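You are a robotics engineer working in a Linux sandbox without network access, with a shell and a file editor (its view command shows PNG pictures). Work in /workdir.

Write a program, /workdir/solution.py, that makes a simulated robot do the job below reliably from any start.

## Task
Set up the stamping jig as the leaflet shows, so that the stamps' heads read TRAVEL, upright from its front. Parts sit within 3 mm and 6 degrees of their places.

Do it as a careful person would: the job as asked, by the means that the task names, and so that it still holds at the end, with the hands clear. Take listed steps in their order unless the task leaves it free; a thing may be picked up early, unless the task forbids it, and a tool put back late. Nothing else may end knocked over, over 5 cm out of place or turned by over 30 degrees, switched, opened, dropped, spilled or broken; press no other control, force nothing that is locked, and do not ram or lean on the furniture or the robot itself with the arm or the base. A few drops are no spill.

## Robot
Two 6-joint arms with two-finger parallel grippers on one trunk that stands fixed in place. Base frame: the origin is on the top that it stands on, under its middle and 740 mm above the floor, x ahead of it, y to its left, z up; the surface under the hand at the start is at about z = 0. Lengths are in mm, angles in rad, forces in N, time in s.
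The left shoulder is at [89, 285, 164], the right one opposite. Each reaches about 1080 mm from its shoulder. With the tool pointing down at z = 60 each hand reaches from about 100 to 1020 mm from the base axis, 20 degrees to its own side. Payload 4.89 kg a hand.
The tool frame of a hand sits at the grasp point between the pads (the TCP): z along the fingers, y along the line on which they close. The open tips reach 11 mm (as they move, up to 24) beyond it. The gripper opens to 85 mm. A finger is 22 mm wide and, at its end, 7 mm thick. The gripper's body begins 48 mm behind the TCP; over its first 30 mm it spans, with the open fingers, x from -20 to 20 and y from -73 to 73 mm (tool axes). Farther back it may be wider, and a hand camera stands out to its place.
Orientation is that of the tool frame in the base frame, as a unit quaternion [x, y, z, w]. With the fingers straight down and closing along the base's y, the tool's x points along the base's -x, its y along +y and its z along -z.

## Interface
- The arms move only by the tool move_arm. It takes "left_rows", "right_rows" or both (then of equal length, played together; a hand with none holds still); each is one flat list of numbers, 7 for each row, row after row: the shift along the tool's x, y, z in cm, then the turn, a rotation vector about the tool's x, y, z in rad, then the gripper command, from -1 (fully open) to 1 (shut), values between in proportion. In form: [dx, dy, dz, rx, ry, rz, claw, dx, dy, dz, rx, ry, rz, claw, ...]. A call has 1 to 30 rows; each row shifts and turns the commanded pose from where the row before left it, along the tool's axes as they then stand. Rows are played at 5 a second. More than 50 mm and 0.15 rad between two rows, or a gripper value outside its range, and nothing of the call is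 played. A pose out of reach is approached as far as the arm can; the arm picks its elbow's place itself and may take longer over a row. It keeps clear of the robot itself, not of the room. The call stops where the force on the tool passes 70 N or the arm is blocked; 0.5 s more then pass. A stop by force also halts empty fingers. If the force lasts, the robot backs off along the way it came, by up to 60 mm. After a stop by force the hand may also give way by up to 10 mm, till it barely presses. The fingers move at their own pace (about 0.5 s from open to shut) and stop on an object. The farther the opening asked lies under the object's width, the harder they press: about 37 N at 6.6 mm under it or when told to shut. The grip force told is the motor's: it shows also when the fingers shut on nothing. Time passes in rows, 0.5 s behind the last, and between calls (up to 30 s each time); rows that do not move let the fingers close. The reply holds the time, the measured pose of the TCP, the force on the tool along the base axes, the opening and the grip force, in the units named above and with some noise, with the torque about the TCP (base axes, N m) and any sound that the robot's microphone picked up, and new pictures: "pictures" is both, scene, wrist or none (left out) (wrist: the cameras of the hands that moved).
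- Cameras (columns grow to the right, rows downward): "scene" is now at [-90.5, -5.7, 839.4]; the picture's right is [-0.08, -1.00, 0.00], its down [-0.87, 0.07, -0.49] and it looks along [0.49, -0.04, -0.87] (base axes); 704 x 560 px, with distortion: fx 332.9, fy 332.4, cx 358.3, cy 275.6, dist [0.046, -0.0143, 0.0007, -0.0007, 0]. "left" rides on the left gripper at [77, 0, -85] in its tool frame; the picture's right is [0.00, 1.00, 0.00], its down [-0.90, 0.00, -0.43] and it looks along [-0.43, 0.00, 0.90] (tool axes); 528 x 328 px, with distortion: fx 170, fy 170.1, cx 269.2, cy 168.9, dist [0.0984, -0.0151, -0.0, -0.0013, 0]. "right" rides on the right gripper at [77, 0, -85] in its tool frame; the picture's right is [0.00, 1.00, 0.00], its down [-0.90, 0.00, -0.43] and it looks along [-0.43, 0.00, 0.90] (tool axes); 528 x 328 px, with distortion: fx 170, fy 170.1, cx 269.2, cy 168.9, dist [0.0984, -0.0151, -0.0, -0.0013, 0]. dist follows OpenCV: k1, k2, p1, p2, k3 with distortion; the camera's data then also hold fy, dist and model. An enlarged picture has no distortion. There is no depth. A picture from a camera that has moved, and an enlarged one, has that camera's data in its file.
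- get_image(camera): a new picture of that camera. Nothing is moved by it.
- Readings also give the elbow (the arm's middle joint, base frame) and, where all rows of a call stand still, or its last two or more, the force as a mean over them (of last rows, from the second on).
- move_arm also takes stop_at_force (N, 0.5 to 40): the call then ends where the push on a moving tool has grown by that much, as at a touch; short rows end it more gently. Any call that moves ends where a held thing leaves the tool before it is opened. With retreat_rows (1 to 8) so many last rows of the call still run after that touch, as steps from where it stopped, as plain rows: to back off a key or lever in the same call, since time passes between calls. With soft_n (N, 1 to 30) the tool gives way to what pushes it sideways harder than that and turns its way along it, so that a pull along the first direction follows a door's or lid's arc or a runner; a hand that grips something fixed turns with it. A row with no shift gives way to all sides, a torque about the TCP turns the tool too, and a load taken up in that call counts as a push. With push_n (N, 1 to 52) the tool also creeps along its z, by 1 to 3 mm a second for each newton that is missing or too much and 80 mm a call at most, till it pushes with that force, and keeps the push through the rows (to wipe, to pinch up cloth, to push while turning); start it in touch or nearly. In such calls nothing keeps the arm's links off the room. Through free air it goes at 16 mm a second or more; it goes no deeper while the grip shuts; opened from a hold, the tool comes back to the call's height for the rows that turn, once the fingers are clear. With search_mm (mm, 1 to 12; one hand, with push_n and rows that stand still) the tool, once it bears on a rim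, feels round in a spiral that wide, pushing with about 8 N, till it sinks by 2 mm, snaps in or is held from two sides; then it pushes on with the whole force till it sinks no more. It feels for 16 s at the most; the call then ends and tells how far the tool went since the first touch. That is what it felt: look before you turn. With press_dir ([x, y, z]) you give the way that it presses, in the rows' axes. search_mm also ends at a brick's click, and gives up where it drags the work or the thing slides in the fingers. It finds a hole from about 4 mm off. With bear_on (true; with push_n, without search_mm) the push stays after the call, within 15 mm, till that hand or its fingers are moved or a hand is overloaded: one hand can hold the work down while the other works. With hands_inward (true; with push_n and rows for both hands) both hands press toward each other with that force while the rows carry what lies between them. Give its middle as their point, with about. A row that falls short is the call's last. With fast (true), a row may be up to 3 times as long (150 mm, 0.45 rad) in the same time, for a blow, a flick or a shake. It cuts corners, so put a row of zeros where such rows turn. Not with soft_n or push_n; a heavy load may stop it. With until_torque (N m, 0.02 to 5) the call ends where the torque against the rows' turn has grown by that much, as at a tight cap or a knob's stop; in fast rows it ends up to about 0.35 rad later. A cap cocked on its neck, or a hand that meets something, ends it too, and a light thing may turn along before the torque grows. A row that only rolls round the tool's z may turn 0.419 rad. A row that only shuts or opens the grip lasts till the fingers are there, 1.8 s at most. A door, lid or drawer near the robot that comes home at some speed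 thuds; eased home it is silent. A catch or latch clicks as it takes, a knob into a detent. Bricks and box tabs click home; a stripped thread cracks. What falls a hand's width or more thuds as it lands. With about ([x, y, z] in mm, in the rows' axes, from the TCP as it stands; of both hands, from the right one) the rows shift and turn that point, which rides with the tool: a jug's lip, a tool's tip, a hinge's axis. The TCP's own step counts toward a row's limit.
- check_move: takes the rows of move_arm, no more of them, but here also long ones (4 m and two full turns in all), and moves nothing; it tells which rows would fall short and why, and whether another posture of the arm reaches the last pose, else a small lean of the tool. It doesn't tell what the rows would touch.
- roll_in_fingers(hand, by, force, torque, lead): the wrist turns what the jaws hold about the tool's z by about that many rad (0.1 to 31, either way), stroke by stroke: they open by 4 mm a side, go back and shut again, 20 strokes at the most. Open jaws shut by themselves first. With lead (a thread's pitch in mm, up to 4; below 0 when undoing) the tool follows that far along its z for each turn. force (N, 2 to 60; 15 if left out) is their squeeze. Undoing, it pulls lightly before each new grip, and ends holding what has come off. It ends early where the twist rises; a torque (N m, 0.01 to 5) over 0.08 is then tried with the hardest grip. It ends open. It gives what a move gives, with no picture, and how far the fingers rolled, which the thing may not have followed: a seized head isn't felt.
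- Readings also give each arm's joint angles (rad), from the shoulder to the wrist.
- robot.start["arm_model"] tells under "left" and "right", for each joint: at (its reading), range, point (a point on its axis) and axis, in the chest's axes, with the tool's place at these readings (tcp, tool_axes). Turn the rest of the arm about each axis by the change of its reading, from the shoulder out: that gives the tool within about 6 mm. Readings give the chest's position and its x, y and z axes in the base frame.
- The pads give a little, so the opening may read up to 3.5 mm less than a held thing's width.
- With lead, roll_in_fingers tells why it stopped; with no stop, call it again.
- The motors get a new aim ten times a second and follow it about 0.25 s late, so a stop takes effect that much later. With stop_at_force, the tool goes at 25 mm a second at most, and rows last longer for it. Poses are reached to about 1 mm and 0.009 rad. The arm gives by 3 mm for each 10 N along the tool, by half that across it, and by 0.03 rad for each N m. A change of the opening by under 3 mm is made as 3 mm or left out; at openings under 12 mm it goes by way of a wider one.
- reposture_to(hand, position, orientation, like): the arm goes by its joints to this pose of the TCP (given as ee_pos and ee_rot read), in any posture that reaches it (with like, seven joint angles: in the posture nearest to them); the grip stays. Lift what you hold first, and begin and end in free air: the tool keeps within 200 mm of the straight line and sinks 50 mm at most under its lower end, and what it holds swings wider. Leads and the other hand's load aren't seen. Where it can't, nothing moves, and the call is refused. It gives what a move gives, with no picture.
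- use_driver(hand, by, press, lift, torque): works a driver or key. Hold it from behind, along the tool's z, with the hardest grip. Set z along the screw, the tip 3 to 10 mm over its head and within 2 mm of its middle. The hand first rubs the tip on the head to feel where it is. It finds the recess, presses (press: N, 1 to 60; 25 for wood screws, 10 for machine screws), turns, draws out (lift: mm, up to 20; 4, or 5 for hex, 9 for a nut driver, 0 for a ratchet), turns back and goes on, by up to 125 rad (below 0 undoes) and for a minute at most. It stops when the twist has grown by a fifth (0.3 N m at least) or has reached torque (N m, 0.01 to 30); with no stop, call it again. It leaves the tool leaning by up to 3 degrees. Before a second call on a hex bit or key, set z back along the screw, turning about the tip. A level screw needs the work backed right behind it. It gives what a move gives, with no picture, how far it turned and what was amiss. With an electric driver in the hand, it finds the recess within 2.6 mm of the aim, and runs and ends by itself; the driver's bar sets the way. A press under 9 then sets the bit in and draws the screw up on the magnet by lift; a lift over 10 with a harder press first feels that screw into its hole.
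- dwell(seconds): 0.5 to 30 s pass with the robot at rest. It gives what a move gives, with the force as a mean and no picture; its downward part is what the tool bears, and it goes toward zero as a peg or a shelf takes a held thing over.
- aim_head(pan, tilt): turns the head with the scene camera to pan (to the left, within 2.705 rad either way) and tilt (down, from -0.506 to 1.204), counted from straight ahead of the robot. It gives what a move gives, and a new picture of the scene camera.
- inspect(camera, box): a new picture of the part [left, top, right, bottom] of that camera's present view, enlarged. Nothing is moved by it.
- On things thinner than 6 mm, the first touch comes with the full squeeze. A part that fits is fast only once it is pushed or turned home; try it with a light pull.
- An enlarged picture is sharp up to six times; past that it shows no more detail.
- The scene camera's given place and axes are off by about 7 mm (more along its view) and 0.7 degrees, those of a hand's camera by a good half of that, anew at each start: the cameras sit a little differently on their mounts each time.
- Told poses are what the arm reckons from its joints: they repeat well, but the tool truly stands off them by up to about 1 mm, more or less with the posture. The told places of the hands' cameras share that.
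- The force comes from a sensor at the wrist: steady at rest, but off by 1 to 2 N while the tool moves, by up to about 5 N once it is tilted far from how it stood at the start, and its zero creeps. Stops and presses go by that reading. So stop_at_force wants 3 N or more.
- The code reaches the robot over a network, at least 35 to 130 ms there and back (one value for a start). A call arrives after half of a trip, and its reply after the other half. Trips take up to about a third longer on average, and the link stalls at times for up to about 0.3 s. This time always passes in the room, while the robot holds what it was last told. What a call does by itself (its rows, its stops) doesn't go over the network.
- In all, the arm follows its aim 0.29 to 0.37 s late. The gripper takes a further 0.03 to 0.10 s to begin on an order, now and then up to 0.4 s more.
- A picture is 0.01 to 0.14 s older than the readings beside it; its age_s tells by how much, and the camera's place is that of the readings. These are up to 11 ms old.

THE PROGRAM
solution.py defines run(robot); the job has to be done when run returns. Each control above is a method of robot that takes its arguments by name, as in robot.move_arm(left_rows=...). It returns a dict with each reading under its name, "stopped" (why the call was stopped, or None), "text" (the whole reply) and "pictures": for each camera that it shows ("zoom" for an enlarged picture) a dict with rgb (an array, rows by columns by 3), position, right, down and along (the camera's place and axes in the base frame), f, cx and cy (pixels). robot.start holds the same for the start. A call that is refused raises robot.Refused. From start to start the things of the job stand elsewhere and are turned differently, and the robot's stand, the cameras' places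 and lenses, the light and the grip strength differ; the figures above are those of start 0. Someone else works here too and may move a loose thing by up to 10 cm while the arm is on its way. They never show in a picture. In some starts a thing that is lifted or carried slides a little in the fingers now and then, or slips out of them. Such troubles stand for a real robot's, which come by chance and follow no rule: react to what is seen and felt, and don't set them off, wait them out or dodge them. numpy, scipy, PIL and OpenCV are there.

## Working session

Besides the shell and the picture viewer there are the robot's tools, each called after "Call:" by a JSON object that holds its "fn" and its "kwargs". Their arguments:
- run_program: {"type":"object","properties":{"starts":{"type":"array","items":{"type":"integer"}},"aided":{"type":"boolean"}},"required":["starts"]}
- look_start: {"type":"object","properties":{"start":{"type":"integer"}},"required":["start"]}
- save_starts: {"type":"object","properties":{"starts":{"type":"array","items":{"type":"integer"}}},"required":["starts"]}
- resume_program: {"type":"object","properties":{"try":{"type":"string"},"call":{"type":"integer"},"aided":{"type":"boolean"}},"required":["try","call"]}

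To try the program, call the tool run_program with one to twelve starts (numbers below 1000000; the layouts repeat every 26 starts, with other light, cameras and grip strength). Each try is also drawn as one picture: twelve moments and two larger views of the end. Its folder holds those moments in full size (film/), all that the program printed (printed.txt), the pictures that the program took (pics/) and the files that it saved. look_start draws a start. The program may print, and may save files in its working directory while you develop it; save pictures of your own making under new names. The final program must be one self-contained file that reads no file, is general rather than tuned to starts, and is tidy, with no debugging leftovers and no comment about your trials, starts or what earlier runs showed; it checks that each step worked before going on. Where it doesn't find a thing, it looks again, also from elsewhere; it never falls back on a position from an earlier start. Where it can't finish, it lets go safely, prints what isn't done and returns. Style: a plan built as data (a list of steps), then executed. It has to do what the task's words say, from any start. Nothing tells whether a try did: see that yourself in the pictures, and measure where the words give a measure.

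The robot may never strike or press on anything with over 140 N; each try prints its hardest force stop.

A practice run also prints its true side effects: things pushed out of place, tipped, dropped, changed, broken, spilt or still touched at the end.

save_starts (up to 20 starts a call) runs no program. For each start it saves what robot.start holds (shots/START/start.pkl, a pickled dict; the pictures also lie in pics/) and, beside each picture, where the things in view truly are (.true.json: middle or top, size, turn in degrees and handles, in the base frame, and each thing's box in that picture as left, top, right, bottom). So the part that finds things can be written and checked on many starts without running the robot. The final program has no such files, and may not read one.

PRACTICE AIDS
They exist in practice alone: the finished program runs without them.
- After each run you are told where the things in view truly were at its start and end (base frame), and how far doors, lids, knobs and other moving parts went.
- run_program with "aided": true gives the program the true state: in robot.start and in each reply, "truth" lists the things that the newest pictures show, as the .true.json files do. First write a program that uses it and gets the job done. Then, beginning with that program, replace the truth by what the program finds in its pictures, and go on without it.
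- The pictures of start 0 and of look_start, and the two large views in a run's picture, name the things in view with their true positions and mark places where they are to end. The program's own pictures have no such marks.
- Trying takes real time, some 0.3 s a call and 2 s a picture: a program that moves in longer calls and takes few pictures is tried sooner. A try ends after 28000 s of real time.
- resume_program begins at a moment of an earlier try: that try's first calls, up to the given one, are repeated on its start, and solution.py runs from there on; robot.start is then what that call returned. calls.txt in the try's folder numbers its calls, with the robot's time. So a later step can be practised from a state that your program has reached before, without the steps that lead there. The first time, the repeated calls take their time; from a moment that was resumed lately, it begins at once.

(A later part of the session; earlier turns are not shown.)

```bash
cd /workdir && sed -n 300,480p dev/p6_job.py
```

```text
                self.last_seen.update({f"stamp {letter}": where for letter, where in stamps.items()})
                return stamps
        return {}

    def standing_stray(self, part, centre, radius):
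        """The sighting of a stamp that stands anywhere in this region, or None."""
        ticks = np.linspace(-radius, radius, 2 * math.ceil(radius / 100) + 1)[1::2]
        for dx, dy in itertools.product(ticks, repeat=2):
            middle = np.array([centre[0] + dx, centre[1] + dy, STAMP_SIZE[2] + BASE_TOP])
            view = self.hand.look(square_region(middle, 65, middle[2]))
            where = standing_stamp(view, part.letter, middle, 80) if view else None
            if where is not None:
                views = self.close_views(where, STAMP_SIZE, 12)
                fit = refine(views, STAMP.shape, where, (10, 10, 5, 0.03, 0.03, 0.1), self.covers(STAMP))
                if fit.score > GOOD_FIT:
                    return Sighting(STAMP, fit.pose, views)
        return None

    def find_stray(self, part):
        """A stamp that stands or lies anywhere. A second look from aside tells it from a drawing."""
        for centre, radius in self.lookouts(LYING_STAMP, self.astray):
            found = self.standing_stray(part, centre, radius) or self.identify([LYING_STAMP], centre, radius)
            if part.letter in self.read_rack(centre, radius):
                return Sighting(STAMP, self.last_seen.pop(part.name), [])
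            if found:
                self.go(*(shifted(self.hand.aim, *step) for step in ((-30, 40), (-30, -40), (0, 50))))
                if found.kind is LYING_STAMP:
                    views = found.views + self.close_views(found.pose, LYING_STAMP.size, 14)
                    found.pose = settle_on(views, LYING_STAMP, found.pose, self.covers(STAMP)).pose
                found = self.look_again(found)
            if found:
                self.astray = found.pose
                return found
        raise Lost(f"the {part.name} was not found")

    def find(self, part):
        if not part.letter:
            found = self.locate([kind for kind in (part.kind, part.fallen) if kind], self.last_seen.get(part.name))
            found.pose = grounded(found.views, found.kind, found.pose, self.covers(found.kind))
            self.last_seen[part.name] = found.pose
            return found
        if self.astray is None and part.name not in self.last_seen:
            for centre, radius in self.lookouts(RACK, self.last_seen.get(RACK.name)):
                if part.letter in self.read_rack(centre, radius):
                    break
        if part.name in self.last_seen:
            return Sighting(STAMP, self.last_seen.pop(part.name), [])
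        return self.find_stray(part)

    def read_again(self, part, where):
        """The sighting of a stamp in the rack from close above, or None if it isn't there any more."""
        view = self.hand.look(box_corners(shifted(where, z=40), (12, 12, 30), 8))
        start = search([view], LABEL, where, {0: 4, 1: 4})
        fit = refine([view], LABEL, start, (3, 3, 0.3, 0.005, 0.005, 0.1), reaches=(1.2, 1, 0.8, 0.6, 0.6))
        reading = read_letter(view, fit.pose) if fit.score > GOOD_FIT else None
        if reading and reading[0] == part.letter and abs(gap(where, reading[1])[5]) < 0.3:
            return Sighting(STAMP, reading[1], [])
        return None

    # ------------------------------------------------------------ picking

    def seats(self, part):
        seat = self.jig @ part.seat
        return [seat] if part.letter else [seat, seat @ HALF_TURN]

    def crowding(self, tool):
        """How far the stamps in the rack and the jig's posts and stamps reach into the way of the fingers."""
        tops = [carry(where, (0, 0, STAMP_SIZE[2])) for name, where in self.last_seen.items() if name[:-1] == "stamp "]
        tops += [carry(self.jig, (x, 0, POST_TOP)) for x in (-POST_X, POST_X)]
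        x, y, z = carry(inverse(tool), tops).T
        half_span = np.interp(z, [-30, -15, 5, 24], [75, 60, 32, 26])
        return float(np.sum((z < 24) * np.minimum(24 - np.abs(x), half_span - np.abs(y)).clip(0)))

    def choose_grasp(self, part, found, clutter=None):
        """Where along a part, which way round and how tilted to grip it, so that the jig is in reach with it."""
        hand, kind = self.hand, found.kind
        height = max(CLEAR_HEIGHT + kind.tip_level + tip_reach(0), LOOK_HEIGHT)
        places = sorted(kind.grip_places, key=lambda place: self.crowding(grasp_pose(kind, found.pose, place, 0, 0.36)))
        ranks = {place: (index - self.blocks) % len(places) for index, place in enumerate(places)}
        seats = self.seats(part) if kind is part.kind else [found.pose]
        # Upright pads ride over a tag that they cannot get under; their corners do not.
        lies_flat = found.pose[2, 3] < (21 if self.part is part else 13) and lean(found.pose) < 0.09
        slants = (SLANT, 0) if kind is TAG and (lies_flat or self.blocks % 2) else (0,)
        for slant, tilt, margin in itertools.product(slants, (0.36, 0.18, 0), (10, 0)):
            options = []
            for place, flip, seat in itertools.product(places, (0, math.pi), seats):
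                grasp, goal = (grasp_pose(kind, where, place, flip, tilt, slant) for where in (found.pose, seat))
                cost = abs(hand.wrist(grasp) - hand.wrist(goal)) + 0.3 * abs(hand.wrist(grasp) - hand.wrist(hand.aim))
                cost += 0.5 * (grasp[0, 0] + goal[0, 0]) + 3 * (max(abs(hand.wrist(grasp)), abs(hand.wrist(goal))) > 2.7)
                if clutter:
                    below = found.pose @ flat(place, 0, 0, flip) @ flat(40 * slant, 0, 0)
                    cost += clutter.area(below, 14 + 50 * slant, kind.size[1] / 2 + 30) / 15
                options.append((cost + 15 * ranks[place], place, flip, hand.harder(grasp, margin), hand.harder(goal, margin)))
            for _, place, flip, grasp, goal in sorted(options, key=lambda option: option[0]):
                if hand.can_reach(*self.route(grasp), *self.route(goal, grasp, height)):
                    return lambda where: grasp_pose(kind, where, place, flip, tilt, slant)
        raise Blocked(f"the {part.name} is out of reach")

    def pick(self, part, found, grasp_of):
        """Takes a last look at the part from just over it, grips it and lifts it free."""
        hand, kind = self.hand, found.kind
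        corners = carry(inverse(grasp_of(found.pose)), box_corners(found.pose, kind.size))
        depth = kind.size[2] - kind.tip_level
        approach = max(depth, min(tip_reach(0) - corners[:, 2].min(), depth + 12)) + 10
        over = grasp_of(found.pose) @ flat(0, 0, -approach)
        self.go(at_height(over, max(over[2, 3], self.safe_height())))
        hand.set_opening(np.ptp(corners[:, 1]) + 11)
        hand.creep(over)
        found = self.look_again(found) if found.views else self.read_again(part, found.pose)
        if found is None:
            raise Trouble(f"the {part.name} is no longer where it was seen")

        grasp = grasp_of(found.pose)
        hand.line_up(grasp @ flat(0, 0, -approach))
        touched = hand.sink(approach, 4.0 if depth > 12 else 2.0, 6, along=grasp[:3, 2])
        bite = 3.5 if lean(grasp @ DOWN) < 0.4 else 0.5
        if hand.tool[2, 3] - grasp[2, 3] > min(depth - bite, 8):
            raise Blocked(f"the fingers did not get down round the {part.name}")
        if touched and kind is TAG:
            hand.press(1.5)
        hand.set_opening(0)
        if abs(hand.opening - kind.size[1] + 1) > 3:
            raise Blocked(f"the {part.name} is not between the fingers")
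        self.part, self.held, self.grip = part, kind, centred(inverse(hand.tool) @ found.pose)
        self.astray = None
        hand.move(shifted(hand.aim, z=30 if part.letter else 12), step=8)
        self.check_hold()

    def has_slipped(self):
        return self.held is not None and self.hand.opening < self.held.size[1] - 5

    def check_hold(self):
        if self.has_slipped():
            raise Slipped(f"the {self.part.name} slipped out of the fingers")

    def measure_grip(self):
        """Sees how the part sits in the fingers."""
        self.check_hold()
        kind = self.held
        views = self.close_views(self.hand.tool @ self.grip, kind.size, 10)
        tool, loose = self.hand.tool, (3, 0.7, 3, 0.01, 0.05, 0.01)
        expected = tool @ self.grip
        # One view tells little about how far down a stamp hangs, so that is kept unless the stamp has moved.
        best = refine(views, kind.shape, expected, (3, 0.7, 0.3, 0.01, 0.05, 0.01) if kind is STAMP else loose)
        slide = np.linalg.norm(box_corners(best.pose, kind.size) - box_corners(expected, kind.size), axis=1).max()
        if best.score < 0.8 or slide > 2.5:
            for pitch in (0, 0.1, -0.1, 0.22, -0.22):
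                start = search(views, kind.shape, tool @ pose(turn=(0, pitch, 0)) @ self.grip, {0: 12, 2: 12, 4: 0.07})
                other = refine(views, kind.shape, start, loose)
                best = other if other.score > best.score + 0.04 else best
        if best.score < 0.5:
            raise Trouble(f"the {kind.name} could not be made out in the fingers")
        self.grip = inverse(tool) @ best.pose

    def let_go(self, widen=10):
        """Opens the fingers, draws them out along their length and rises. Notes where the part was left."""
        hand = self.hand
        where = hand.tool @ self.grip
        hand.set_opening(hand.opening + widen)
        self.held = None
        self.note_loose(self.part, where)
        hand.move(hand.aim @ flat(0, 0, -30), step=10)
        hand.move(at_height(hand.aim, max(hand.aim[2, 3], LOOK_HEIGHT)))
        hand.set_opening(LOOK_OPENING)

    def note_loose(self, part, where):
        if part.letter:
            self.astray = flat(*where[:2, 3], 0, heading(where))
        else:
            self.last_seen[part.name] = flat(*where[:2, 3], 0, heading(where))

    # ------------------------------------------------------------ freeing and righting what has fallen

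    def overlook(self, found=None):
        """The clutter on the bench, but for the thing found, as seen from high over the free mat and over that thing."""
        spots, views = [(200, 0)], []
        if found:
            spots.append((np.clip(found.pose[0, 3] + 70, 200, 380), found.pose[1, 3]))
        for x, y in spots:
            self.go(*(downward(*spot, 280, facing) for spot in ((x, y), (320, y / 2)) for facing in (0, 0.6, -0.6)))
            views.append(self.hand.look(square_region(self.hand.tool[:2, 3], 300, 0)))
```

```bash
cd /workdir && cat dev/p4_find.py dev/p2_things.py
```

```text
def settle_on(views, kind, guess, covers=()):
    """The best fit of a thing that was sighted at about this pose, trying the ways it may lie."""
    best = Fit(guess, 0.0, 0)
    if not views:
        return best

    def fit_from(start):
        start = search(views, kind.shape, start, {0: 12, 1: 8, 5: max(0.07, 9 / kind.size[0])}, covers)
        unrolled = (*kind.slack[:3], 1e-4, *kind.slack[4:])
        start = refine(views, kind.shape, start, unrolled, covers, reaches=(3, 3, 2, 2, 1.5, 1)).pose
        return refine(views, kind.shape, start, kind.slack, covers, reaches=(1.5, 1.2, 1, 0.8, 0.6, 0.6))

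    eye, half = views[0].camera[:3, 3], kind.size[2] / 2
    for height, slope, roll in kind.rests:
        spot = on_ray(eye, carry(guess, (0, 0, 2 * half)), height + 2 * half)
        start = flat(*spot[:2], height + half, heading(guess)) @ pose(turn=(roll, slope, 0)) @ flat(0, 0, -half)
        best = max(best, *(fit_from(start @ flat(0, 0, 0, turn)) for turn in kind.turns), key=merit_of)
        if best.score > SURE_FIT:
            break
    # A long thing looks nearly the same when it is shifted along its length.
    if 0.4 < best.score < 0.96 and kind.size[0] > 100:
        starts = [search(views, kind.shape, best.pose @ flat(k * SLOT_PITCH / 2, 0, 0), {0: SLOT_PITCH / 4}, covers)
                  for k in (-3, -2, -1, 1, 2, 3)]
        best = max(best, *(refine(views, kind.shape, start, kind.slack, covers) for start in starts), key=merit_of)
    return best


def merit_of(fit):
    return fit.score * (fit.count > 50 and lean(fit.pose) < 0.85 and -12 < fit.pose[2, 3] < 85)


def grounded(views, kind, where, covers):
    """A pose made level at the mat's height if it is that low, since pictures tell height and tilt less well."""
    if where[2, 3] > 3.2:
        return where
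    return refine(views, kind.shape, flat(*where[:2, 3], 0, heading(where)), LEVEL, covers).pose


def learn_mount(hand, stations, poses, kind):
    """Finds where the camera truly sits, from one thing seen at several stations. Returns the thing's fit."""
    corners = box_corners(np.eye(4), kind.size)
    seen = [carry(inverse(views[0].camera) @ where, corners) for views, where in zip(stations, poses)]

    def unpack(x):
        return pose(x[:3], x[3:6]), flat(x[6], x[7], 0, x[8])

    def misfit(x):
        error, where = unpack(x)
        gaps = [carry(inverse(views[0].told @ error) @ where, corners) - points for views, points in zip(stations, seen)]
        return np.r_[np.ravel(gaps), x[:3] / 8, x[3:6] / 0.01]

    start = np.r_[np.zeros(6), poses[0][:2, 3], heading(poses[0])]
    hand.mount_error, where = unpack(least_squares(misfit, start).x)
    return refine(sum(stations, []), kind.shape, where, LEVEL, mount=True)


# ---------------------------------------------------------------- finding things by colour

def tints(image, seen):
    """How much warmer, greener and lighter than the mat each pixel is."""
    red, green, blue = np.moveaxis(np.log(cv2.GaussianBlur(image, (0, 0), 0.7) + 8), 2, 0)
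    tint = np.stack([red - blue, green - red, (red + green + blue) / 3], -1)
    mat = seen & (green - red > 0.08) & (green - blue > -0.03)
    return np.moveaxis(tint - (np.median(tint[mat], axis=0) if mat.sum() > 200 else (-0.1, 0.3, 3.9)), 2, 0)


def has_colour(views, kind, where):
    """Whether a fair share of a thing's top, at this pose, has the colour that it should."""
    length, width, height = kind.size
    matches, top = [], (slice(21, -21),) * 2
    for view in views:
        image, seen = view.plane(where @ flat(0, 0, height), length / 2 + 40, width / 2 + 40, 2.0)
        matches += list(kind.colour(*tints(image, seen))[top][seen[top]])
    return sum(matches) > 0.25 * len(matches)


class Clutter:
    """Where none of some views from high above shows bare mat. A thing of some size at some pose may be left out."""

    STEP = 4.0

    def __init__(self, views, size=None, where=None):
        points = grid(flat(200, 0, 0), 400, 600, self.STEP).reshape(-1, 3)
        bare = np.zeros(len(points), bool)
        for view in views:
            image, seen = view.plane(flat(200, 0, 0), 400, 600, self.STEP)
            red, green, blue = np.moveaxis(np.log(cv2.blur(image, (2, 2)) + 8), 2, 0)
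            bare |= (seen & (green - red > 0.05) & (green - blue > -0.1)).ravel()
        if size:
            bare |= (np.abs(carry(inverse(where), points)[:, :2]) < np.array(size[:2]) / 2 + 3 + size[2] / 2).all(1)
        self.points = points[~bare]

    def area(self, frame, half_x, half_y):
        """How much of it lies on a rectangle round the frame's origin."""
        return self.STEP ** 2 * (np.abs(carry(inverse(frame), self.points)[:, :2]) < (half_x, half_y)).all(1).sum()

    def leaves_room(self, frame, half_width, margin=0):
        """Whether the mat is bare round the frame's origin, and along its +x for the tool to lean over."""
        return self.area(frame @ flat(35, 0, 0), 80 + margin, half_width + margin) < 150


def on_leaflet(tint, seen, step):
    """The area of the leaflet, whose drawings look like the parts: pale paper that is larger than the jig."""
    warm, green, light = tint
    paper = (seen & (light > 0.5) & (green < -0.17) & (warm > -0.1) & (warm < 0.5)).astype(np.uint8)
    paper = cv2.morphologyEx(paper, cv2.MORPH_OPEN, np.ones((3, 3)))
    paper = cv2.morphologyEx(paper, cv2.MORPH_CLOSE, np.ones((5, 5)))
    area = np.zeros_like(paper)
    for outline in cv2.findContours(paper, cv2.RETR_EXTERNAL, cv2.CHAIN_APPROX_SIMPLE)[0]:
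        if cv2.contourArea(outline) * step ** 2 > 7000 and cv2.contourArea(cv2.convexHull(outline)) * step ** 2 > 16000:
            cv2.fillConvexPoly(area, cv2.convexHull(outline), 1)
    return area > 0


def on_base(view, points, jig):
    """Which of these points the view shows in line with the jig's base, the guide's place left out."""
    local, eye = carry(inverse(jig), points.reshape(-1, 3)), carry(inverse(jig), view.camera[:3, 3])
    local = eye + (local - eye) * (eye[2] / (eye[2] - local[:, 2:]))
    base = Shape().solid(JIG_SIZE[0] + 3, JIG_SIZE[1] + 3, -1, BASE_TOP)
    guide = Shape().solid(*GUIDE_SIZE[:2], COLLAR_TOP + GUIDE_SIZE[2], COLLAR_TOP + GUIDE_SIZE[2] + STAMP_SIZE[0])
    return (hidden(local, eye, base.solids) & ~hidden(local, eye, guide.solids)).reshape(points.shape[:2])


def sight(view, kind, centre, radius, jig=None):
    """Poses, the likeliest first, at which a patch of the thing's colour has its outline, away from a jig's base."""
    step, (length, width, height) = 1.5, kind.size
    floor, count = kind.rests[0][0], 3 if length > 100 else 10
    radius = step * round(radius / step)
    region = flat(*centre, floor + height), radius, radius, step
    image, seen = view.plane(*region)
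    tint = tints(image, seen)
    ignored = ~seen | on_leaflet(tint, seen, step) | (jig is not None and on_base(view, grid(*region), jig))
    layers = np.dstack([kind.colour(*tint) * ~ignored, seen]).astype(np.float32)
    middle, side = (len(image) - 1) / 2, len(image)

    def average(turned, long, wide, dx=0.0, dy=0.0):
        size = 2 * round(long / step / 2) + 1, 2 * round(wide / step / 2) + 1
        total = cv2.blur(turned, size, borderType=cv2.BORDER_CONSTANT)
        total = np.roll(total, (-round(dy / step), -round(dx / step)), (0, 1))
        return (total[..., 0] + 0.02) / (total[..., 1] + 0.08), total[..., 1]

    found = []
    for degrees in range(0, 180, 3):
        turn = cv2.getRotationMatrix2D((middle, middle), degrees, 1)
        turned = cv2.warpAffine(layers, turn, (side, side))
        inside, share = average(turned, length, width - 2)
        flanks = [average(turned, length, 10, dy=sign * (width / 2 + 6))[0] for sign in (-1, 1)]
        ends = [average(turned, 12, width, dx=sign * (length / 2 + 7))[0] for sign in (-1, 1)]
        merit = (inside - 0.35 * sum(flanks) - 0.15 * sum(ends)) * ramp(share, 0.3, 0.9)
        for _ in range(count):
            _, best, _, pixel = cv2.minMaxLoc(merit)
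            spot = centre + (cv2.invertAffineTransform(turn) @ (*pixel, 1) - middle) * step
            found.append((best, flat(*spot, floor, math.radians(degrees))))
            cv2.circle(merit, pixel, round(length / 2 / step), 0, -1)
    kept = []
    for merit, where in sorted(found, key=lambda item: -item[0]):
        if merit > 0.28 and all(np.linalg.norm(where[:2, 3] - other[:2, 3]) > min(50, length / 3) for other in kept):
            kept.append(where)
    return kept[:count]


def redness(view, jig, side):
    """How red the middle of one long side of the jig is; None if the view doesn't show it."""
    face = jig @ pose((0, side * JIG_SIZE[1] / 2, BASE_TOP / 2), (math.pi / 2, 0, 0))
    if side * carry(inverse(jig), view.camera[:3, 3])[1] < JIG_SIZE[1] / 2 + 25:
        return None
    image, seen = view.plane(face, 40, 3, 1.0)
    if seen.mean() < 0.25:
        return None
    return float(np.percentile(np.log((image[seen][:, 0] + 8) / (image[seen][:, 1] + 8)), 70))


def bevel_width(views, guide, side):
    """How wide the lit bevel under the slots looks on one face of the tipped guide. On its top it is wider."""
    patches = [view.plane(guide @ pose((slot_x(index), side * 10, 10), (math.pi / 2, 0, 0)), 4, 7, 0.1)
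               for view in views for index in range(len(WORD))]
    profiles = [image.mean((1, 2)) for image, seen in patches if seen.all()]
    if not profiles:
        return 0.0
    profile = np.mean(profiles, axis=0)
    around = max(np.median(profile[:20]), np.median(profile[-30:]))
    return 0.1 * float(np.sum(profile > (around + profile.max()) / 2))


# ---------------------------------------------------------------- reading the stamps

def draw_label(letter, half, step):
    """A stamp's head as View.plane shows it: a dark letter on a pale label with a dark rim."""
    fine, count = 8, round(2 * half / step) + 1
    axis = (np.arange(count * fine) - (count * fine - 1) / 2) * step / fine
    ink = np.zeros((len(axis), len(axis)), np.uint8)
    strokes = [np.rint((np.array(stroke) - axis[0]) * fine / step).astype(np.int32) for stroke in LETTER_STROKES[letter]]
    cv2.polylines(ink, strokes, False, 1, round(1.35 * fine / step))
    ink[np.abs(axis) > 3.7] = 0
    on_label = np.abs(axis) < LABEL_WIDTH / 2
    head = (np.outer(on_label, on_label) & (ink == 0)).astype(np.float32)
    return cv2.resize(cv2.GaussianBlur(head, (0, 0), 0.2 * fine / step), (count, count), interpolation=cv2.INTER_AREA)


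LETTER_PATTERNS = {letter: draw_label(letter, 4.5, 0.25) for letter in LETTER_STROKES}
ANY_HEAD = np.mean([np.rot90(draw_label(letter, 6, 0.5), k) for letter in LETTER_STROKES for k in range(4)], axis=0)


def read_letter(view, stamp):
    """The letter on a stamp's head and the stamp's pose turned so that it is upright, or None."""
    results = []
    for quarter in range(4):
        turned = stamp @ flat(0, 0, 0, quarter * math.pi / 2)
        patch = view.plane(turned @ flat(0, 0, STAMP_SIZE[2]), 5, 5, 0.25)[0].mean(2)
        results += [(cv2.matchTemplate(patch, pattern, cv2.TM_CCOEFF_NORMED).max(), letter, turned)
                    for letter, pattern in LETTER_PATTERNS.items()]
    best, second = sorted(results, key=lambda item: -item[0])[:2]
    return best[1:] if best[0] > 0.72 and best[0] - second[0] > 0.03 else None


def read_stamps(view, holder, half_x, half_y):
    """The letters and poses of the stamps that stand, about square to it, on the xy plane of a frame."""
    top = holder @ flat(0, 0, STAMP_SIZE[2])
    image = view.plane(top, half_x, half_y, 0.5)[0].min(2)
    match = cv2.matchTemplate(image, ANY_HEAD, cv2.TM_CCOEFF_NORMED)
    stamps = {}
    for _ in range(20):
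        _, best, _, pixel = cv2.minMaxLoc(match)
        if best < 0.3:
            break
        cv2.circle(match, pixel, 14, 0, -1)
        start = holder @ flat(*(np.array(pixel) * 0.5 + 6 - (half_x, half_y)), 0)
        fit = refine([view], LABEL, start, (2, 2, 0.01, 1e-4, 1e-4, 0.2), reaches=(1.2, 1, 0.8, 0.6, 0.6))
        reading = read_letter(view, fit.pose) if fit.score > 0.6 else None
        if reading:
            stamps.setdefault(*reading)
    return stamps


def standing_stamp(view, letter, middle, radius):
    """The pose of the stamp with this letter, if it stands, at any height and turn, near the sight of a point."""
    step, label, best, start = 0.5, draw_label(letter, 9, 0.5), 0.6, None
    for floor in range(0, 60, 11):
        frame = flat(*on_ray(view.camera[:3, 3], middle, floor + STAMP_SIZE[2]))
        image = view.plane(frame, radius, radius, step)[0].min(2)
        for degrees in range(0, 360, 8):
            pattern = cv2.warpAffine(label, cv2.getRotationMatrix2D((18, 18), -degrees, 1), label.shape)[7:-7, 7:-7]
            _, match, _, pixel = cv2.minMaxLoc(cv2.matchTemplate(image, pattern, cv2.TM_CCOEFF_NORMED))
            if match > best:
                spot = (np.array(pixel) + 11) * step - radius
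                best, start = match, frame @ flat(*spot, -STAMP_SIZE[2], math.radians(degrees))
    if start is None:
        return None
    fit = refine([view], LABEL, start, (5, 5, 5, 1e-4, 1e-4, 0.2), reaches=(1.2, 1, 0.8, 0.6, 0.6))
    reading = read_letter(view, fit.pose)
    return reading[1] if reading and reading[0] == letter else None


# ---------------------------------------------------------------- the things of the job
# Each thing's frame lies in the middle of its underside, x along its length. The word runs
# along the jig's x, the jig's front faces -y, and a stamp's letter stands upright along its y.

WORD = "TRAVEL"
BASE_TOP, ANVIL_TOP, PIN_TOP, COLLAR_TOP, POST_TOP = 16.0, 25.0, 31.0, 34.0, 62.0
POST_X, PIN_X, SLOT_PITCH = 81.0, 59.0, 17.0
TAG_SIZE, GUIDE_SIZE, STAMP_SIZE = (132.0, 20.0, 2.0), (190.0, 28.0, 20.0), (12.0, 12.0, 70.0)
JIG_SIZE, RACK_SIZE = (190.0, 68.0, BASE_TOP), (160.0, 110.0, 28.0)
LABEL_WIDTH, TAPER_LENGTH, FACE_WIDTH, SOCKET_FLOOR = 10.7, 8.5, 8.8, 4.0

LETTER_STROKES = {
    "A": [[(-2.9, -4), (-0.1, 3.6), (0.1, 3.6), (2.9, -4)], [(-1.8, -1.3), (1.8, -1.3)]],
    "E": [[(2.5, 3.1), (-2.1, 3.1), (-2.1, -3.1), (2.7, -3.1)], [(-2.1, 0), (2.2, 0)]],
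    "F": [[(2.3, 3.1), (-1.9, 3.1), (-1.9, -4)], [(-1.9, -0.4), (2.2, -0.4)]],
    "K": [[(-2.5, 4), (-2.5, -4)], [(2.8, 4), (-2, -0.9)], [(-0.4, 0.3), (2.9, -4)]],
    "L": [[(-1.85, 4), (-1.85, -3.1), (2.4, -3.1)]],
    "R": [[(-2.45, -4), (-2.45, 3.1), (1.2, 3.1), (2.3, 2.5), (2.6, 1.4), (2.2, 0.3), (1, -0.3), (-2.45, -0.3)],
          [(0.7, -0.3), (2.9, -4)]],
    "T": [[(-2.6, 3.1), (2.6, 3.1)], [(0, 3.1), (0, -4)]],
    "V": [[(-2.9, 4), (-0.1, -3.6), (0.1, -3.6), (2.9, 4)]],
}


def slot_x(index):
    return (index - (len(WORD) - 1) / 2) * SLOT_PITCH


def posts():
    shape = Shape()
    for x in (-POST_X, POST_X):
        shape.solid(18, 18, 0, COLLAR_TOP, x).solid(8, 8, 0, POST_TOP - 2, x)
    return shape


def stand():
    """The jig's solids: posts, base and anvil."""
    return posts().solid(JIG_SIZE[0] - 1, JIG_SIZE[1] - 1, 0, BASE_TOP - 0.3).solid(132, 14, 0, ANVIL_TOP - 0.1)


def jig_shape():
    length, width, _ = JIG_SIZE
    shape = stand()
    shape.rectangle(length - 0.6, width - 0.9, BASE_TOP - 0.3).rectangle(131.8, 13.8, ANVIL_TOP - 0.1, steps=(3, 1.2))
    for x in (-POST_X, POST_X):
        shape.circle(18, COLLAR_TOP, x, 28).circle(4, POST_TOP, x, 8)
    return shape


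def tag_shape():
    length, width, height = TAG_SIZE
    shape = Shape().solid(length, width, -0.5, height)
    shape.rectangle(length, width, height, steps=(3, 1.5)).rectangle(length, width, 0)
    return shape.circle(5.1, height, -PIN_X).circle(5.1, height, PIN_X)


def guide_openings(z):
    shape = Shape().circle(8.8, z, -POST_X, 20).circle(8.8, z, POST_X, 20)
    for index in range(len(WORD)):
        shape.rectangle(12.8, 12.8, z, slot_x(index), steps=(3, 2.5))
    return shape


def guide_shape():
    length, width, height = GUIDE_SIZE
    shape = guide_openings(height - 1.1).solid(length, width, -0.5, height - 1.2)
    return shape.rectangle(length - 0.3, width - 0.3, height).rectangle(length, width, 0, steps=(8, 4))


def tipped_guide_shape():
    """The guide on one of its long sides, the slots looking along y."""
    length, height, width = GUIDE_SIZE
    shape = Shape().solid(length, width - 1.7, -0.5, height)
    shape.rectangle(length - 0.3, width - 0.3, height, steps=(4, 1)).rectangle(length, width, 0, steps=(8, 2))
    for side in (-1, 1):
        shape.join(guide_openings(0), pose((0, side * (width / 2 - 0.8), height / 2), (math.pi / 2, 0, 0)))
    return shape


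def label_shape():
    return Shape().rectangle(LABEL_WIDTH, LABEL_WIDTH, STAMP_SIZE[2], steps=(1, 1))


def stamp_shape():
    width, _, height = STAMP_SIZE
    shape = label_shape().solid(width, width, TAPER_LENGTH - 0.5, height).solid(FACE_WIDTH, FACE_WIDTH, -0.5, height)
    for side, z in ((width, height - 0.6), (width, TAPER_LENGTH), (FACE_WIDTH, 0)):
        shape.rectangle(side, side, z, steps=(1, 1))
    for corner in np.array([(1, 1, 0), (1, -1, 0), (-1, 1, 0), (-1, -1, 0)]) * (width / 2 - 0.12):
        shape.line(corner + (0, 0, TAPER_LENGTH), corner + (0, 0, height), 2.5)
    return shape


def lying_stamp_shape():
    """A stamp on its side, the head towards +x."""
    width, _, length = STAMP_SIZE
    shape = Shape().solid(length - TAPER_LENGTH, width, -0.5, width, TAPER_LENGTH / 2)
    shape.solid(length, FACE_WIDTH, -0.5, (width + FACE_WIDTH) / 2)
    for z in (0, width):
        shape.rectangle(length - TAPER_LENGTH, width - 0.2, z, TAPER_LENGTH / 2, steps=(2.5, 1))
    for y, z in itertools.product((-0.5, 0.5), repeat=2):
        tip = (-length / 2, y * FACE_WIDTH, width / 2 + z * FACE_WIDTH)
        shape.line(tip, (TAPER_LENGTH - length / 2, y * width, width / 2 + z * width), 1)
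        shape.line(tip, (-length / 2, 0, tip[2]), 1)
    return shape


def ramp(value, low, high):
    return np.clip((value - low) / (high - low), 0, 1)


# How much a pixel looks like a material, from how much warmer (red over blue), greener
# (green over red) and lighter it is than the mat.

def like_steel(warm, green, light):
    blued = ramp(warm + green, -0.07, -0.14) * ramp(warm, -0.8, -0.5) * ramp(warm, 0.25, 0.12)
    return np.maximum(blued, ramp(green, -0.08, -0.16) * ramp(warm, 0.55, 0.35))


def like_brass(warm, green, light):
    return ramp(warm, 0.6, 1.5)


def like_blue(warm, green, light):
    return ramp(warm, -0.6, -1.0)


def like_wood(warm, green, light):
    return ramp(warm, 0.3, 0.5)


LEVEL = (10, 10, 0.01, 1e-4, 1e-4, 0.1)
ANY_WAY = (10, 10, 10, 0.05, 0.1, 0.1)


@dataclass(eq=False)
class Kind:
    """What a thing looks like, how it may lie and where it is gripped."""
    name: str
    size: tuple
    shape: Shape
    colour: object = None
    slack: tuple = LEVEL
    rests: tuple = ((0, 0, 0),)     # likely heights of its underside, each with a slope and a roll
    turns: tuple = (0,)             # the ways round that it may lie on an outline
    tip_level: float = 0.0          # where the finger tips go, above its underside
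    grip_places: tuple = (0,)       # where along its length it may be gripped, the best first


def level(*heights):
    return [(height, 0, 0) for height in heights]


def sloping(height, slope, roll=0.0):
    return sorted({(height, i * slope, j * roll) for i in (-1, 1) for j in (-1, 1)})


TAG = Kind("brass tag", TAG_SIZE, tag_shape(), like_brass, ANY_WAY,
           (*level(19, 10, 0, ANVIL_TOP + 3), *sloping(15, 0.1), *sloping(6, 0.1), *sloping(30, 0.3)),
           tip_level=-4.5, grip_places=(0, 22, -22, 40, -40))
GUIDE = Kind("stamp guide", GUIDE_SIZE, guide_shape(), like_blue, ANY_WAY,
             (*level(10), *sloping(7, 0.08), *level(0, 19), *sloping(6, 0, 0.3), *sloping(6, 0, 0.6),
              *level(COLLAR_TOP, POST_TOP - 5), *sloping(25, 0.25)),
             tip_level=5, grip_places=(0, 25, -25, 45, -45))
TIPPED_GUIDE = Kind("stamp guide", (190.0, 20.0, 28.0), tipped_guide_shape(), like_blue, ANY_WAY,
                    (*level(0, 10), *sloping(7, 0.08), *sloping(4, 0, 0.45), *level(20), *sloping(25, 0.25)),
                    tip_level=19, grip_places=(0, 25, -25, 45, -45))
# The pads are wider than a slot: gripping off-centre keeps them clear of the stamp set before.
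STAMP = Kind("stamp", STAMP_SIZE, stamp_shape(), None, ANY_WAY, tip_level=50, grip_places=(4,))
LYING_STAMP = Kind("stamp", (70.0, 12.0, 12.0), lying_stamp_shape(), like_steel, ANY_WAY,
                   (*level(14, 0, RACK_SIZE[2], 54), *sloping(9, 0.28), *sloping(17, 0.55), *sloping(40, 0.45)),
                   (0, math.pi), tip_level=1, grip_places=(0, 12, -12, 24, -24))
RACK = Kind("stamp rack", RACK_SIZE, Shape(), like_wood)
LABEL = label_shape()


@dataclass(eq=False)
class Part:
    """A thing that goes into the jig."""
    name: str
    kind: Kind
    fallen: Kind            # what it is once it has fallen over, if it can
    seat: np.ndarray        # its pose in the jig's frame
    entry: float            # how far above its seat it first meets the jig
    letter: str = ""


def parts_in_order():
    foot = ANVIL_TOP + TAG_SIZE[2]
    return [Part(TAG.name, TAG, None, flat(0, 0, ANVIL_TOP), PIN_TOP - ANVIL_TOP),
            Part(GUIDE.name, GUIDE, TIPPED_GUIDE, flat(0, 0, COLLAR_TOP), POST_TOP - COLLAR_TOP),
            *(Part(f"stamp {letter}", STAMP, LYING_STAMP, flat(slot_x(index), 0, foot),
                   COLLAR_TOP + GUIDE_SIZE[2] - foot, letter) for index, letter in enumerate(WORD))]


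def jig_kind(fitted):
    """The jig as it looks with these parts in it. Once the guide is on, the guide stands for it."""
    guided = any(part.kind is GUIDE for part in fitted)
    shape = stand().join(GUIDE.shape, flat(0, 0, COLLAR_TOP)) if guided else jig_shape()
    for part in fitted:
        if part.kind is not GUIDE:
            length, width, height = part.kind.size
            x, _, z = part.seat[:3, 3]
            shape.solid(length + 2, width + 2, z - 1, z + height, x)
    if guided:
        return Kind("jig", (*GUIDE_SIZE[:2], COLLAR_TOP + GUIDE_SIZE[2]), shape, like_blue)
    return Kind("jig", JIG_SIZE, shape, like_steel)


def box_corners(where, size, margin=0.0, span=(-0.5, 0.5)):
    """The corners of a thing's box, or of the part of it between two shares of its length."""
    length, width, height = size
    return carry(where, [(x, y, z) for x in (span[0] * length - margin, span[1] * length + margin)
                         for y in (-width / 2 - margin, width / 2 + margin) for z in (0, height)])
```

```bash
cd /workdir && cat dev/p5_hand.py && cat exp.sh build.sh dev/tr.sh dev/tr2.sh && ls runs | tail -8 && ls dev/exp*
```

```text
# ---------------------------------------------------------------- hands

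class Trouble(Exception):
    """A step did not go as planned. Its weight tells how much of the patience with a part it uses up."""
    weight = 2


class Slipped(Trouble):
    """A thing has left the fingers."""
    weight = 1


class Blocked(Trouble):
    """Something stands in the way of the hand."""


class Lost(Trouble):
    """A thing was looked for everywhere and not found."""
    weight = 12


DOWN = pose(turn=(0, math.pi, 0))
FULL_OPENING = 85.0
WRIST_RANGE = 2.9
AIM_GRID = np.array([1.0] * 3 + [math.radians(0.5)] * 3)    # the steps in which the arm follows its aim


def downward(x, y, z, facing):
    """The tool pointing down, its camera behind it and looking towards the heading `facing`."""
    return flat(x, y, z, facing) @ DOWN


def gap(a, b):
    """Shift and rotation vector that lead from a to b, in the base axes."""
    return np.r_[b[:3, 3] - a[:3, 3], Rotation.from_matrix(b[:3, :3] @ a[:3, :3].T).as_rotvec()]


def nudged(m, change):
    """The pose m, shifted and turned where it stands, in the base axes."""
    result = pose(m[:3, 3] + change[:3], change[3:])
    result[:3, :3] = result[:3, :3] @ m[:3, :3]
    return result


def facing_and_tilt(tool):
    turn = Rotation.from_matrix((tool @ DOWN)[:3, :3])
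    _, _, z, w = turn.as_quat()
    facing = wrap(2 * math.atan2(z, w))
    return facing, (Rotation.from_rotvec((0, 0, -facing)) * turn).as_rotvec()


class Hand:
    """One arm with its gripper and its camera."""

    def __init__(self, robot, side):
        self.robot, self.side = robot, side
        self.outward = 1 if side == "left" else -1
        model = robot.start["arm_model"][side]
        self.foot = np.array(model["point"][0][:2])
        self.sidestep = abs(np.subtract(model["tcp"], model["point"][0]) @ model["axis"][1])
        self.claw = -1.0
        self.offset = np.zeros(6)   # from the tool's told pose to the one that goes with its camera's told pose
        self.read(robot.start)
        self.aim = self.tool
        self.lens = robot.start["pictures"][side]
        self.mount = inverse(self.tool) @ camera_pose(self.lens)
        self.mount_error = np.eye(4)
        self.calibrated = False

    def read(self, reply):
        told = pose(reply[self.side + "_ee_pos"], Rotation.from_quat(reply[self.side + "_ee_rot"]).as_rotvec())
        self.tool = nudged(told, self.offset)
        self.opening = reply[self.side + "_grip_width"]
        self.force = np.array(reply[self.side + "_contact_force"])
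        return reply

    def distance(self, position):
        return float(np.linalg.norm(np.asarray(position)[:2] - self.foot))

    def bearing(self, position):
        """The heading of the arm when its tool points down at this position."""
        dx, dy = np.asarray(position)[:2] - self.foot
        return math.atan2(dy, dx) + self.outward * math.asin(min(1.0, self.sidestep / math.hypot(dx, dy)))

    def harder(self, tool, margin):
        """A tool pose moved by the margin towards the nearer edge of the arm's reach."""
        outwards = unit(tool[:2, 3] - self.foot) * (1 if self.distance(tool[:3, 3]) > 500 else -1)
        return shifted(tool, *(margin * outwards), -margin / 2)

    def wrist(self, tool):
        return wrap(facing_and_tilt(tool)[0] - self.bearing(tool[:3, 3]))

    def leg(self, start, end, step, turn):
        """Poses along a straight line, turning the way that keeps the wrist inside its range."""
        wrists = self.wrist(start), self.wrist(end)
        tilts = facing_and_tilt(start)[1], facing_and_tilt(end)[1]

        def between(share):
            position = start[:3, 3] + share * (end[:3, 3] - start[:3, 3])
            facing = self.bearing(position) + wrists[0] + share * (wrists[1] - wrists[0])
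            return flat(*position, facing) @ pose(turn=tilts[0] + share * (tilts[1] - tilts[0])) @ DOWN

        trial = [between(k / 8) for k in range(9)]
        steps = np.array([difference(a, b) for a, b in zip(trial, trial[1:])])
        count = math.ceil(8 * max(np.linalg.norm(steps[:, :3], axis=1).max() / step,
                                  np.linalg.norm(steps[:, 3:], axis=1).max() / turn, 0.01))
        return [between((k + 1) / count) for k in range(count)]

    def rows(self, goals, step, turn):
        poses = [self.aim]
        for goal in goals:
            poses += self.leg(poses[-1], goal, step, turn)
        return [[*(difference(a, b) * (0.1, 0.1, 0.1, 1, 1, 1)), self.claw] for a, b in zip(poses, poses[1:])]

    def as_argument(self, rows):
        return {self.side + "_rows": [float(value) for row in rows for value in row]}

    def play(self, rows, **options):
        """Plays the rows and returns why they were stopped, if they were."""
        for first in range(0, len(rows), 30):
            batch = rows[first:first + 30]
            reply = self.read(self.robot.move_arm(**self.as_argument(batch), **options))
            if reply["stopped"]:
                self.aim = self.tool
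                return reply["stopped"]
            for row in batch:
                self.aim = self.aim @ pose(np.multiply(row[:3], 10), row[3:6])
        return None

    def can_reach(self, *goals):
        if any(abs(self.wrist(goal)) > WRIST_RANGE or self.distance(goal[:3, 3]) < self.sidestep for goal in goals):
            return False
        rows = self.rows(goals, 300, 0.9)
        return len(rows) <= 30 and "short" not in self.robot.check_move(**self.as_argument(rows))["text"]

    def move(self, *goals, step=40, **options):
        """Goes through the goals in free air."""
        stopped = self.play(self.rows(goals, step, 0.135), **options)
        self.aim = nudged(self.tool, np.clip(gap(self.tool, self.aim), -0.8 * AIM_GRID, 0.8 * AIM_GRID))
        if stopped and "left the tool" in stopped:
            raise Slipped("the part slipped out of the fingers")
        if stopped or np.linalg.norm(self.tool[:3, 3] - goals[-1][:3, 3]) > 8:
            raise Blocked(f"the {self.side} hand {'met something on its way' if stopped else 'fell short'}")

    def creep(self, goal):
        """Goes to a goal down among the things, stopping at any touch."""
        self.move(goal, step=5, stop_at_force=7)
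        self.rest()

    def line_up(self, goal, point=(0, 0, 0)):
        """Brings a point that rides with the tool as exactly to its place as the arm's steps allow."""
        self.creep(goal)
        for _ in range(4):
            error = gap(self.tool, goal)
            error[:3] = carry(goal, point) - carry(self.tool, point)
            error[2] = 0
            steps = np.where(np.abs(error) > 0.62 * AIM_GRID, np.round(error / AIM_GRID), 0)
            if not steps.any():
                return
            if steps[3:].any():
                steps[:3] = 0
            self.move(nudged(self.aim, steps * AIM_GRID))
            self.rest()

    def sink(self, depth, step, force, along=(0, 0, -1)):
        """Goes down by the depth, or until it touches. Tells whether it touched."""
        goal = shifted(self.aim, *(depth * np.array(along)))
        return depth > 0.2 and bool(self.play(self.rows([goal], step, 0.1), stop_at_force=force))

    def press(self, depth):
        """From a touch, bears down lightly: the arm gives by this depth."""
        self.play(self.rows([shifted(self.aim, z=-depth)], 2, 0.1))

    def rest(self):
        self.read(self.robot.dwell(seconds=0.5))

    def set_opening(self, width):
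        self.claw = float(np.clip(1 - 2 * width / FULL_OPENING, -1, 1))
        self.play([[0, 0, 0, 0, 0, 0, self.claw]] * 2)

    def look(self, points, margin=3):
        """An enlarged picture of the points from where the hand stands, or None if they are out of view."""
        local = carry(inverse(self.tool @ self.mount @ self.mount_error), points)
        local = local[local[:, 2] > 10]
        if not len(local):
            return None
        lens = self.lens
        matrix = np.array([[lens["f"], 0, lens["cx"]], [0, lens.get("fy", lens["f"]), lens["cy"]], [0, 0, 1]])
        rays = np.c_[np.clip(local[:, :2] / local[:, 2:], -1.5, 1.5), np.ones(len(local))]
        pixels = cv2.projectPoints(rays, np.zeros(3), np.zeros(3), matrix, np.array(lens.get("dist", [0.0] * 5)))[0][:, 0]
        size = np.array(lens["rgb"].shape[1::-1])
        low, high = np.clip(pixels.min(0) - margin, 0, size), np.clip(pixels.max(0) + margin, 0, size)
        if (high - low).min() < 5:
            return None
        reply = self.robot.inspect(camera=self.side, box=[int(round(value)) for value in (*low, *high)])
        view = View(reply["pictures"]["zoom"], self)
        change = gap(self.tool, view.tool)
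        self.offset, self.tool, self.aim = self.offset + change, view.tool, nudged(self.aim, change)
        return view
#!/bin/bash
# exp.sh N 'which expr' nparts [seed]
cd /workdir; ./build.sh dev && cat dev/exp$1.py >> solution.py && echo "_WHICH=lambda p: $2
_SEED=${4:-0}
_pio=parts_in_order; parts_in_order=lambda: _pio()[:$3]
import warnings; warnings.simplefilter('ignore')
_pr=print
def print(s,*a): _pr(s.replace('Trying again: the ','').replace('right hand ','').replace(' out of the fingers','').replace('fingers did not get down round the','not down:').replace(' on its way',''),*a,end=' ')" >> solution.py && python3 -c "import solution"
#!/bin/bash
# build.sh [dev]: concatenates the parts; with dev also the recorder
cd /workdir; cat dev/p[1-9]_*.py > dev/core.py; cp dev/core.py solution.py
[ "$1" = dev ] && cat dev/rec.py >> solution.py
python3 -c "import solution"
#!/bin/bash
# tr.sh RUN FROM TO : compact trace
grep -v "set_opening\|> locate\|choose_grasp\|> find\|  find\|standing_st\|> look_again\|as much as\|line_up\|> back_off\|measure_jig\|> let_go\|> set_down\|sight (\|read_stamps\|is_seated\|! put\|! set_down\|! lay_out\|! stand_up\|s=0.[0-5]. n=[0-9]* $" /workdir/runs/$1*/trace.txt | awk -v a=$2 -v b=$3 '$1>=a && $1<=b' | sed 's/stopped in row//; s/the commanded pose is now the measured one//; s/(right hand)//; s/  */ /g; s/the right hand did not get there//' | cut -c1-${4:-150}
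#!/bin/bash
# tr2.sh RUN FROM TO : very compact trace
grep "> pick\|! pick\|sink\|STOPPED\|> drag\|drag_clear \|EXP\|> make_room\|SOUND\|measure_grip\|> lay_aside\|! set_down\|! put\|> put\|! drag\|not found\|top_side  *->\|bevel" /workdir/runs/$1*/trace.txt | awk -v a=$2 -v b=$3 '$1>=a && $1<=b' | sed 's/stopped in row//; s/; the commanded pose.*\( \[[^]]*\] \[[^]]*\] [0-9.]*\)$/\1/; s/(right hand)//; s/  */ /g; s/the right hand did not get there//; s/the force on the tool changed by as much as was asked/force/; s/(v[0-9, v]*)//; s/ F=.*//; s/(stamp [A-Z], //' | grep -v "STOPPED.*force.*" | cut -c1-${4:-120}
032_start7
033_start1
033_start10
033_start7
034_start2
034_start3
034_start4
034_start6
dev/exp1.py
dev/exp2.py
dev/exp3.py
dev/exp4.py
dev/exp5.py
dev/exp6.py
dev/exp7.py
dev/exp8.py
```

```bash
cd /workdir && cat dev/exp5.py dev/exp8.py; ls runs/034_start4 runs/034_start4/pics | head -30; cat runs/034_start4/printed.txt | head -40; cat runs/034_start2/printed.txt | head -40
```

```text
# practice only: lets each chosen part fall once, somewhere along its way to the jig
import random as _random
_go=Job.travel; _dropped=set(); _cur=[None]; _bos=Job.bring_over_seat
def _bos2(job,part):
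    _cur[0]=part
    try: return _bos(job,part)
    finally: _cur[0]=None
Job.bring_over_seat=_bos2
def _travel2(job,tool):
    part,h=_cur[0],job.hand
    if part is None or part.name in _dropped or not _WHICH(part): return _go(job,tool)
    _dropped.add(part.name)
    rnd=_random.Random(int(h.lens['f']*1000)+sum(map(ord,part.name))+_SEED)
    rows=h.rows(job.route(tool),25,0.135); k=rnd.randint(3,len(rows)); say('EXP drop at',k,'of',len(rows))
    rows=rows[:k]+[r[:6]+[1-2*(h.opening+8)/85] for r in (rows[k:]+[[0]*7]*3)[:3]]
    h.play(rows); h.rest(); h.set_opening(0)
    say('EXP truth',[(t['name'],t['centre'],t['yaw'],t.get('tilt')) for t in h.robot.get_image(camera='right').get('truth',[]) if ('stamp' in t['name'] and t['name'][7:9]==part.letter.lower()+' ') or (not part.letter and part.name in t['name'])])
    job.check_hold()
Job.travel=_travel2
_inst=Job.install
def _inst2(job,part):
    try: _inst(job,part)
    except Trouble as t:
        if not part.letter: raise
        print('GAVE UP',part.name,t); job.astray=None
Job.install=_inst2

# practice only: lets each chosen part fall once, somewhere along its way to the jig
import random as _random
_go=Job.travel; _dropped=set(); _cur=[None]; _bos=Job.bring_over_seat
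def _bos2(job,part):
    _cur[0]=part
    try: return _bos(job,part)
    finally: _cur[0]=None
Job.bring_over_seat=_bos2
def _travel2(job,tool):
    part,h=_cur[0],job.hand
    if part is None or part.name in _dropped or not _WHICH(part): return _go(job,tool)
    _dropped.add(part.name)
    rnd=_random.Random(int(h.lens['f']*1000)+sum(map(ord,part.name))+_SEED)
    rows=h.rows(job.route(tool),25,0.135); k=rnd.randint(3,len(rows)); say('EXP drop at',k,'of',len(rows))
    rows=rows[:k]+[r[:6]+[1-2*(h.opening+8)/85] for r in (rows[k:]+[[0]*7]*3)[:3]]
    h.play(rows); h.rest(); h.set_opening(0)
    say('EXP truth',[(t['name'],t['centre'],t['yaw'],t.get('tilt')) for t in h.robot.get_image(camera='right').get('truth',[]) if ('stamp' in t['name'] and t['name'][7:9]==part.letter.lower()+' ') or (not part.letter and part.name in t['name'])])
    job.check_hold()
Job.travel=_travel2
_inst=Job.install
def _inst2(job,part):
    try: _inst(job,part)
    except Trouble as t:
        if not part.letter: raise
        print('GAVE UP',part.name,t); job.astray=None
Job.install=_inst2
_put=Job.put; _done=set()
def _put2(job,part):
    if part.kind is not GUIDE or part.name in _done or part.name not in _dropped: return _put(job,part)
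    _done.add(part.name); s=1 if int(job.hand.lens['f']*1000)%2 else -1
    job.set_down((f@flat(0,0,0,math.pi/2)@flat(0,0,0,k)@pose(turn=(r*1.15,0,0)) for f in job.clear_places(job.overlook(),97) for k in (0,math.pi) for r in (s,)
                  if (f@flat(0,0,0,math.pi/2)@flat(0,0,0,k)@pose(turn=(r*1.15,0,0)))[:3,2]@f[:3,0]>0),widen=12)
    say('EXP truth',[(t['name'],t['centre'],t['yaw'],t.get('tilt')) for t in job.hand.robot.get_image(camera='right').get('truth',[]) if 'guide' in t['name']])
    raise Slipped('exp tipped')
Job.put=_put2
_w=Job.withdraw
def _w2(job):
    print(str([(t['name'],t['centre'],t['yaw'],t.get('tilt')) for t in job.hand.robot.get_image(camera='right').get('truth',[]) if 'guide' in t['name']])); _w(job)
Job.withdraw=_w2
runs/034_start4:
calls.txt
film
film.png
pics
printed.txt
solution.py
trace.txt
views.pkl

runs/034_start4/pics:
000_left.json
000_left.png
000_right.json
000_right.png
000_scene.json
000_scene.png
013_zoom.json
013_zoom.png
014_zoom.json
014_zoom.png
015_zoom.json
015_zoom.png
020_zoom.json
020_zoom.png
021_zoom.json
021_zoom.png
029_zoom.json
029_zoom.png
030_zoom.json
brass tag slipped. met something. met something. stamp guide slipped. Trying again: there is no clear place in reach for the stamp guide. Trying again: there is no clear place in reach for the stamp guide. Trying again: there is no clear place in reach for the stamp guide. Trying again: there is no clear place in reach for the stamp guide. Trying again: there is no clear place in reach for the stamp guide. Trying again: there is no clear place in reach for the stamp guide. Trying again: there is no clear place in reach for the stamp guide. Trying again: there is no clear place in reach for the stamp guide. Trying again: there is no clear place in reach for the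 stamp guide. Trying again: there is no clear place in reach for the stamp guide. Trying again: there is no clear place in reach for the stamp guide. Trying again: there is no clear place in reach for the stamp guide. Trying again: there is no clear place in reach for the stamp guide. Trying again: there is no clear place in reach for the stamp guide. Trying again: there is no clear place in reach for the stamp guide. Trying again: there is no clear place in reach for the stamp guide. Trying again: there is no clear place in reach for the stamp guide. [('stamp guide', [211.0, 27.0, 28.0], 20.0, 11)] Stopped: there is no clear place in reach for the stamp guide. Not done: put the stamp guide in place; check that the heads read TRAVEL; take the hands clear. brass tag slipped. not down: brass tag. stamp guide slipped. Trying again: there is no clear place in reach for the stamp guide. [('stamp guide', [261.0, 30.0, 44.0], -90.0, 180)] The jig is set up and reads TRAVEL. 
```

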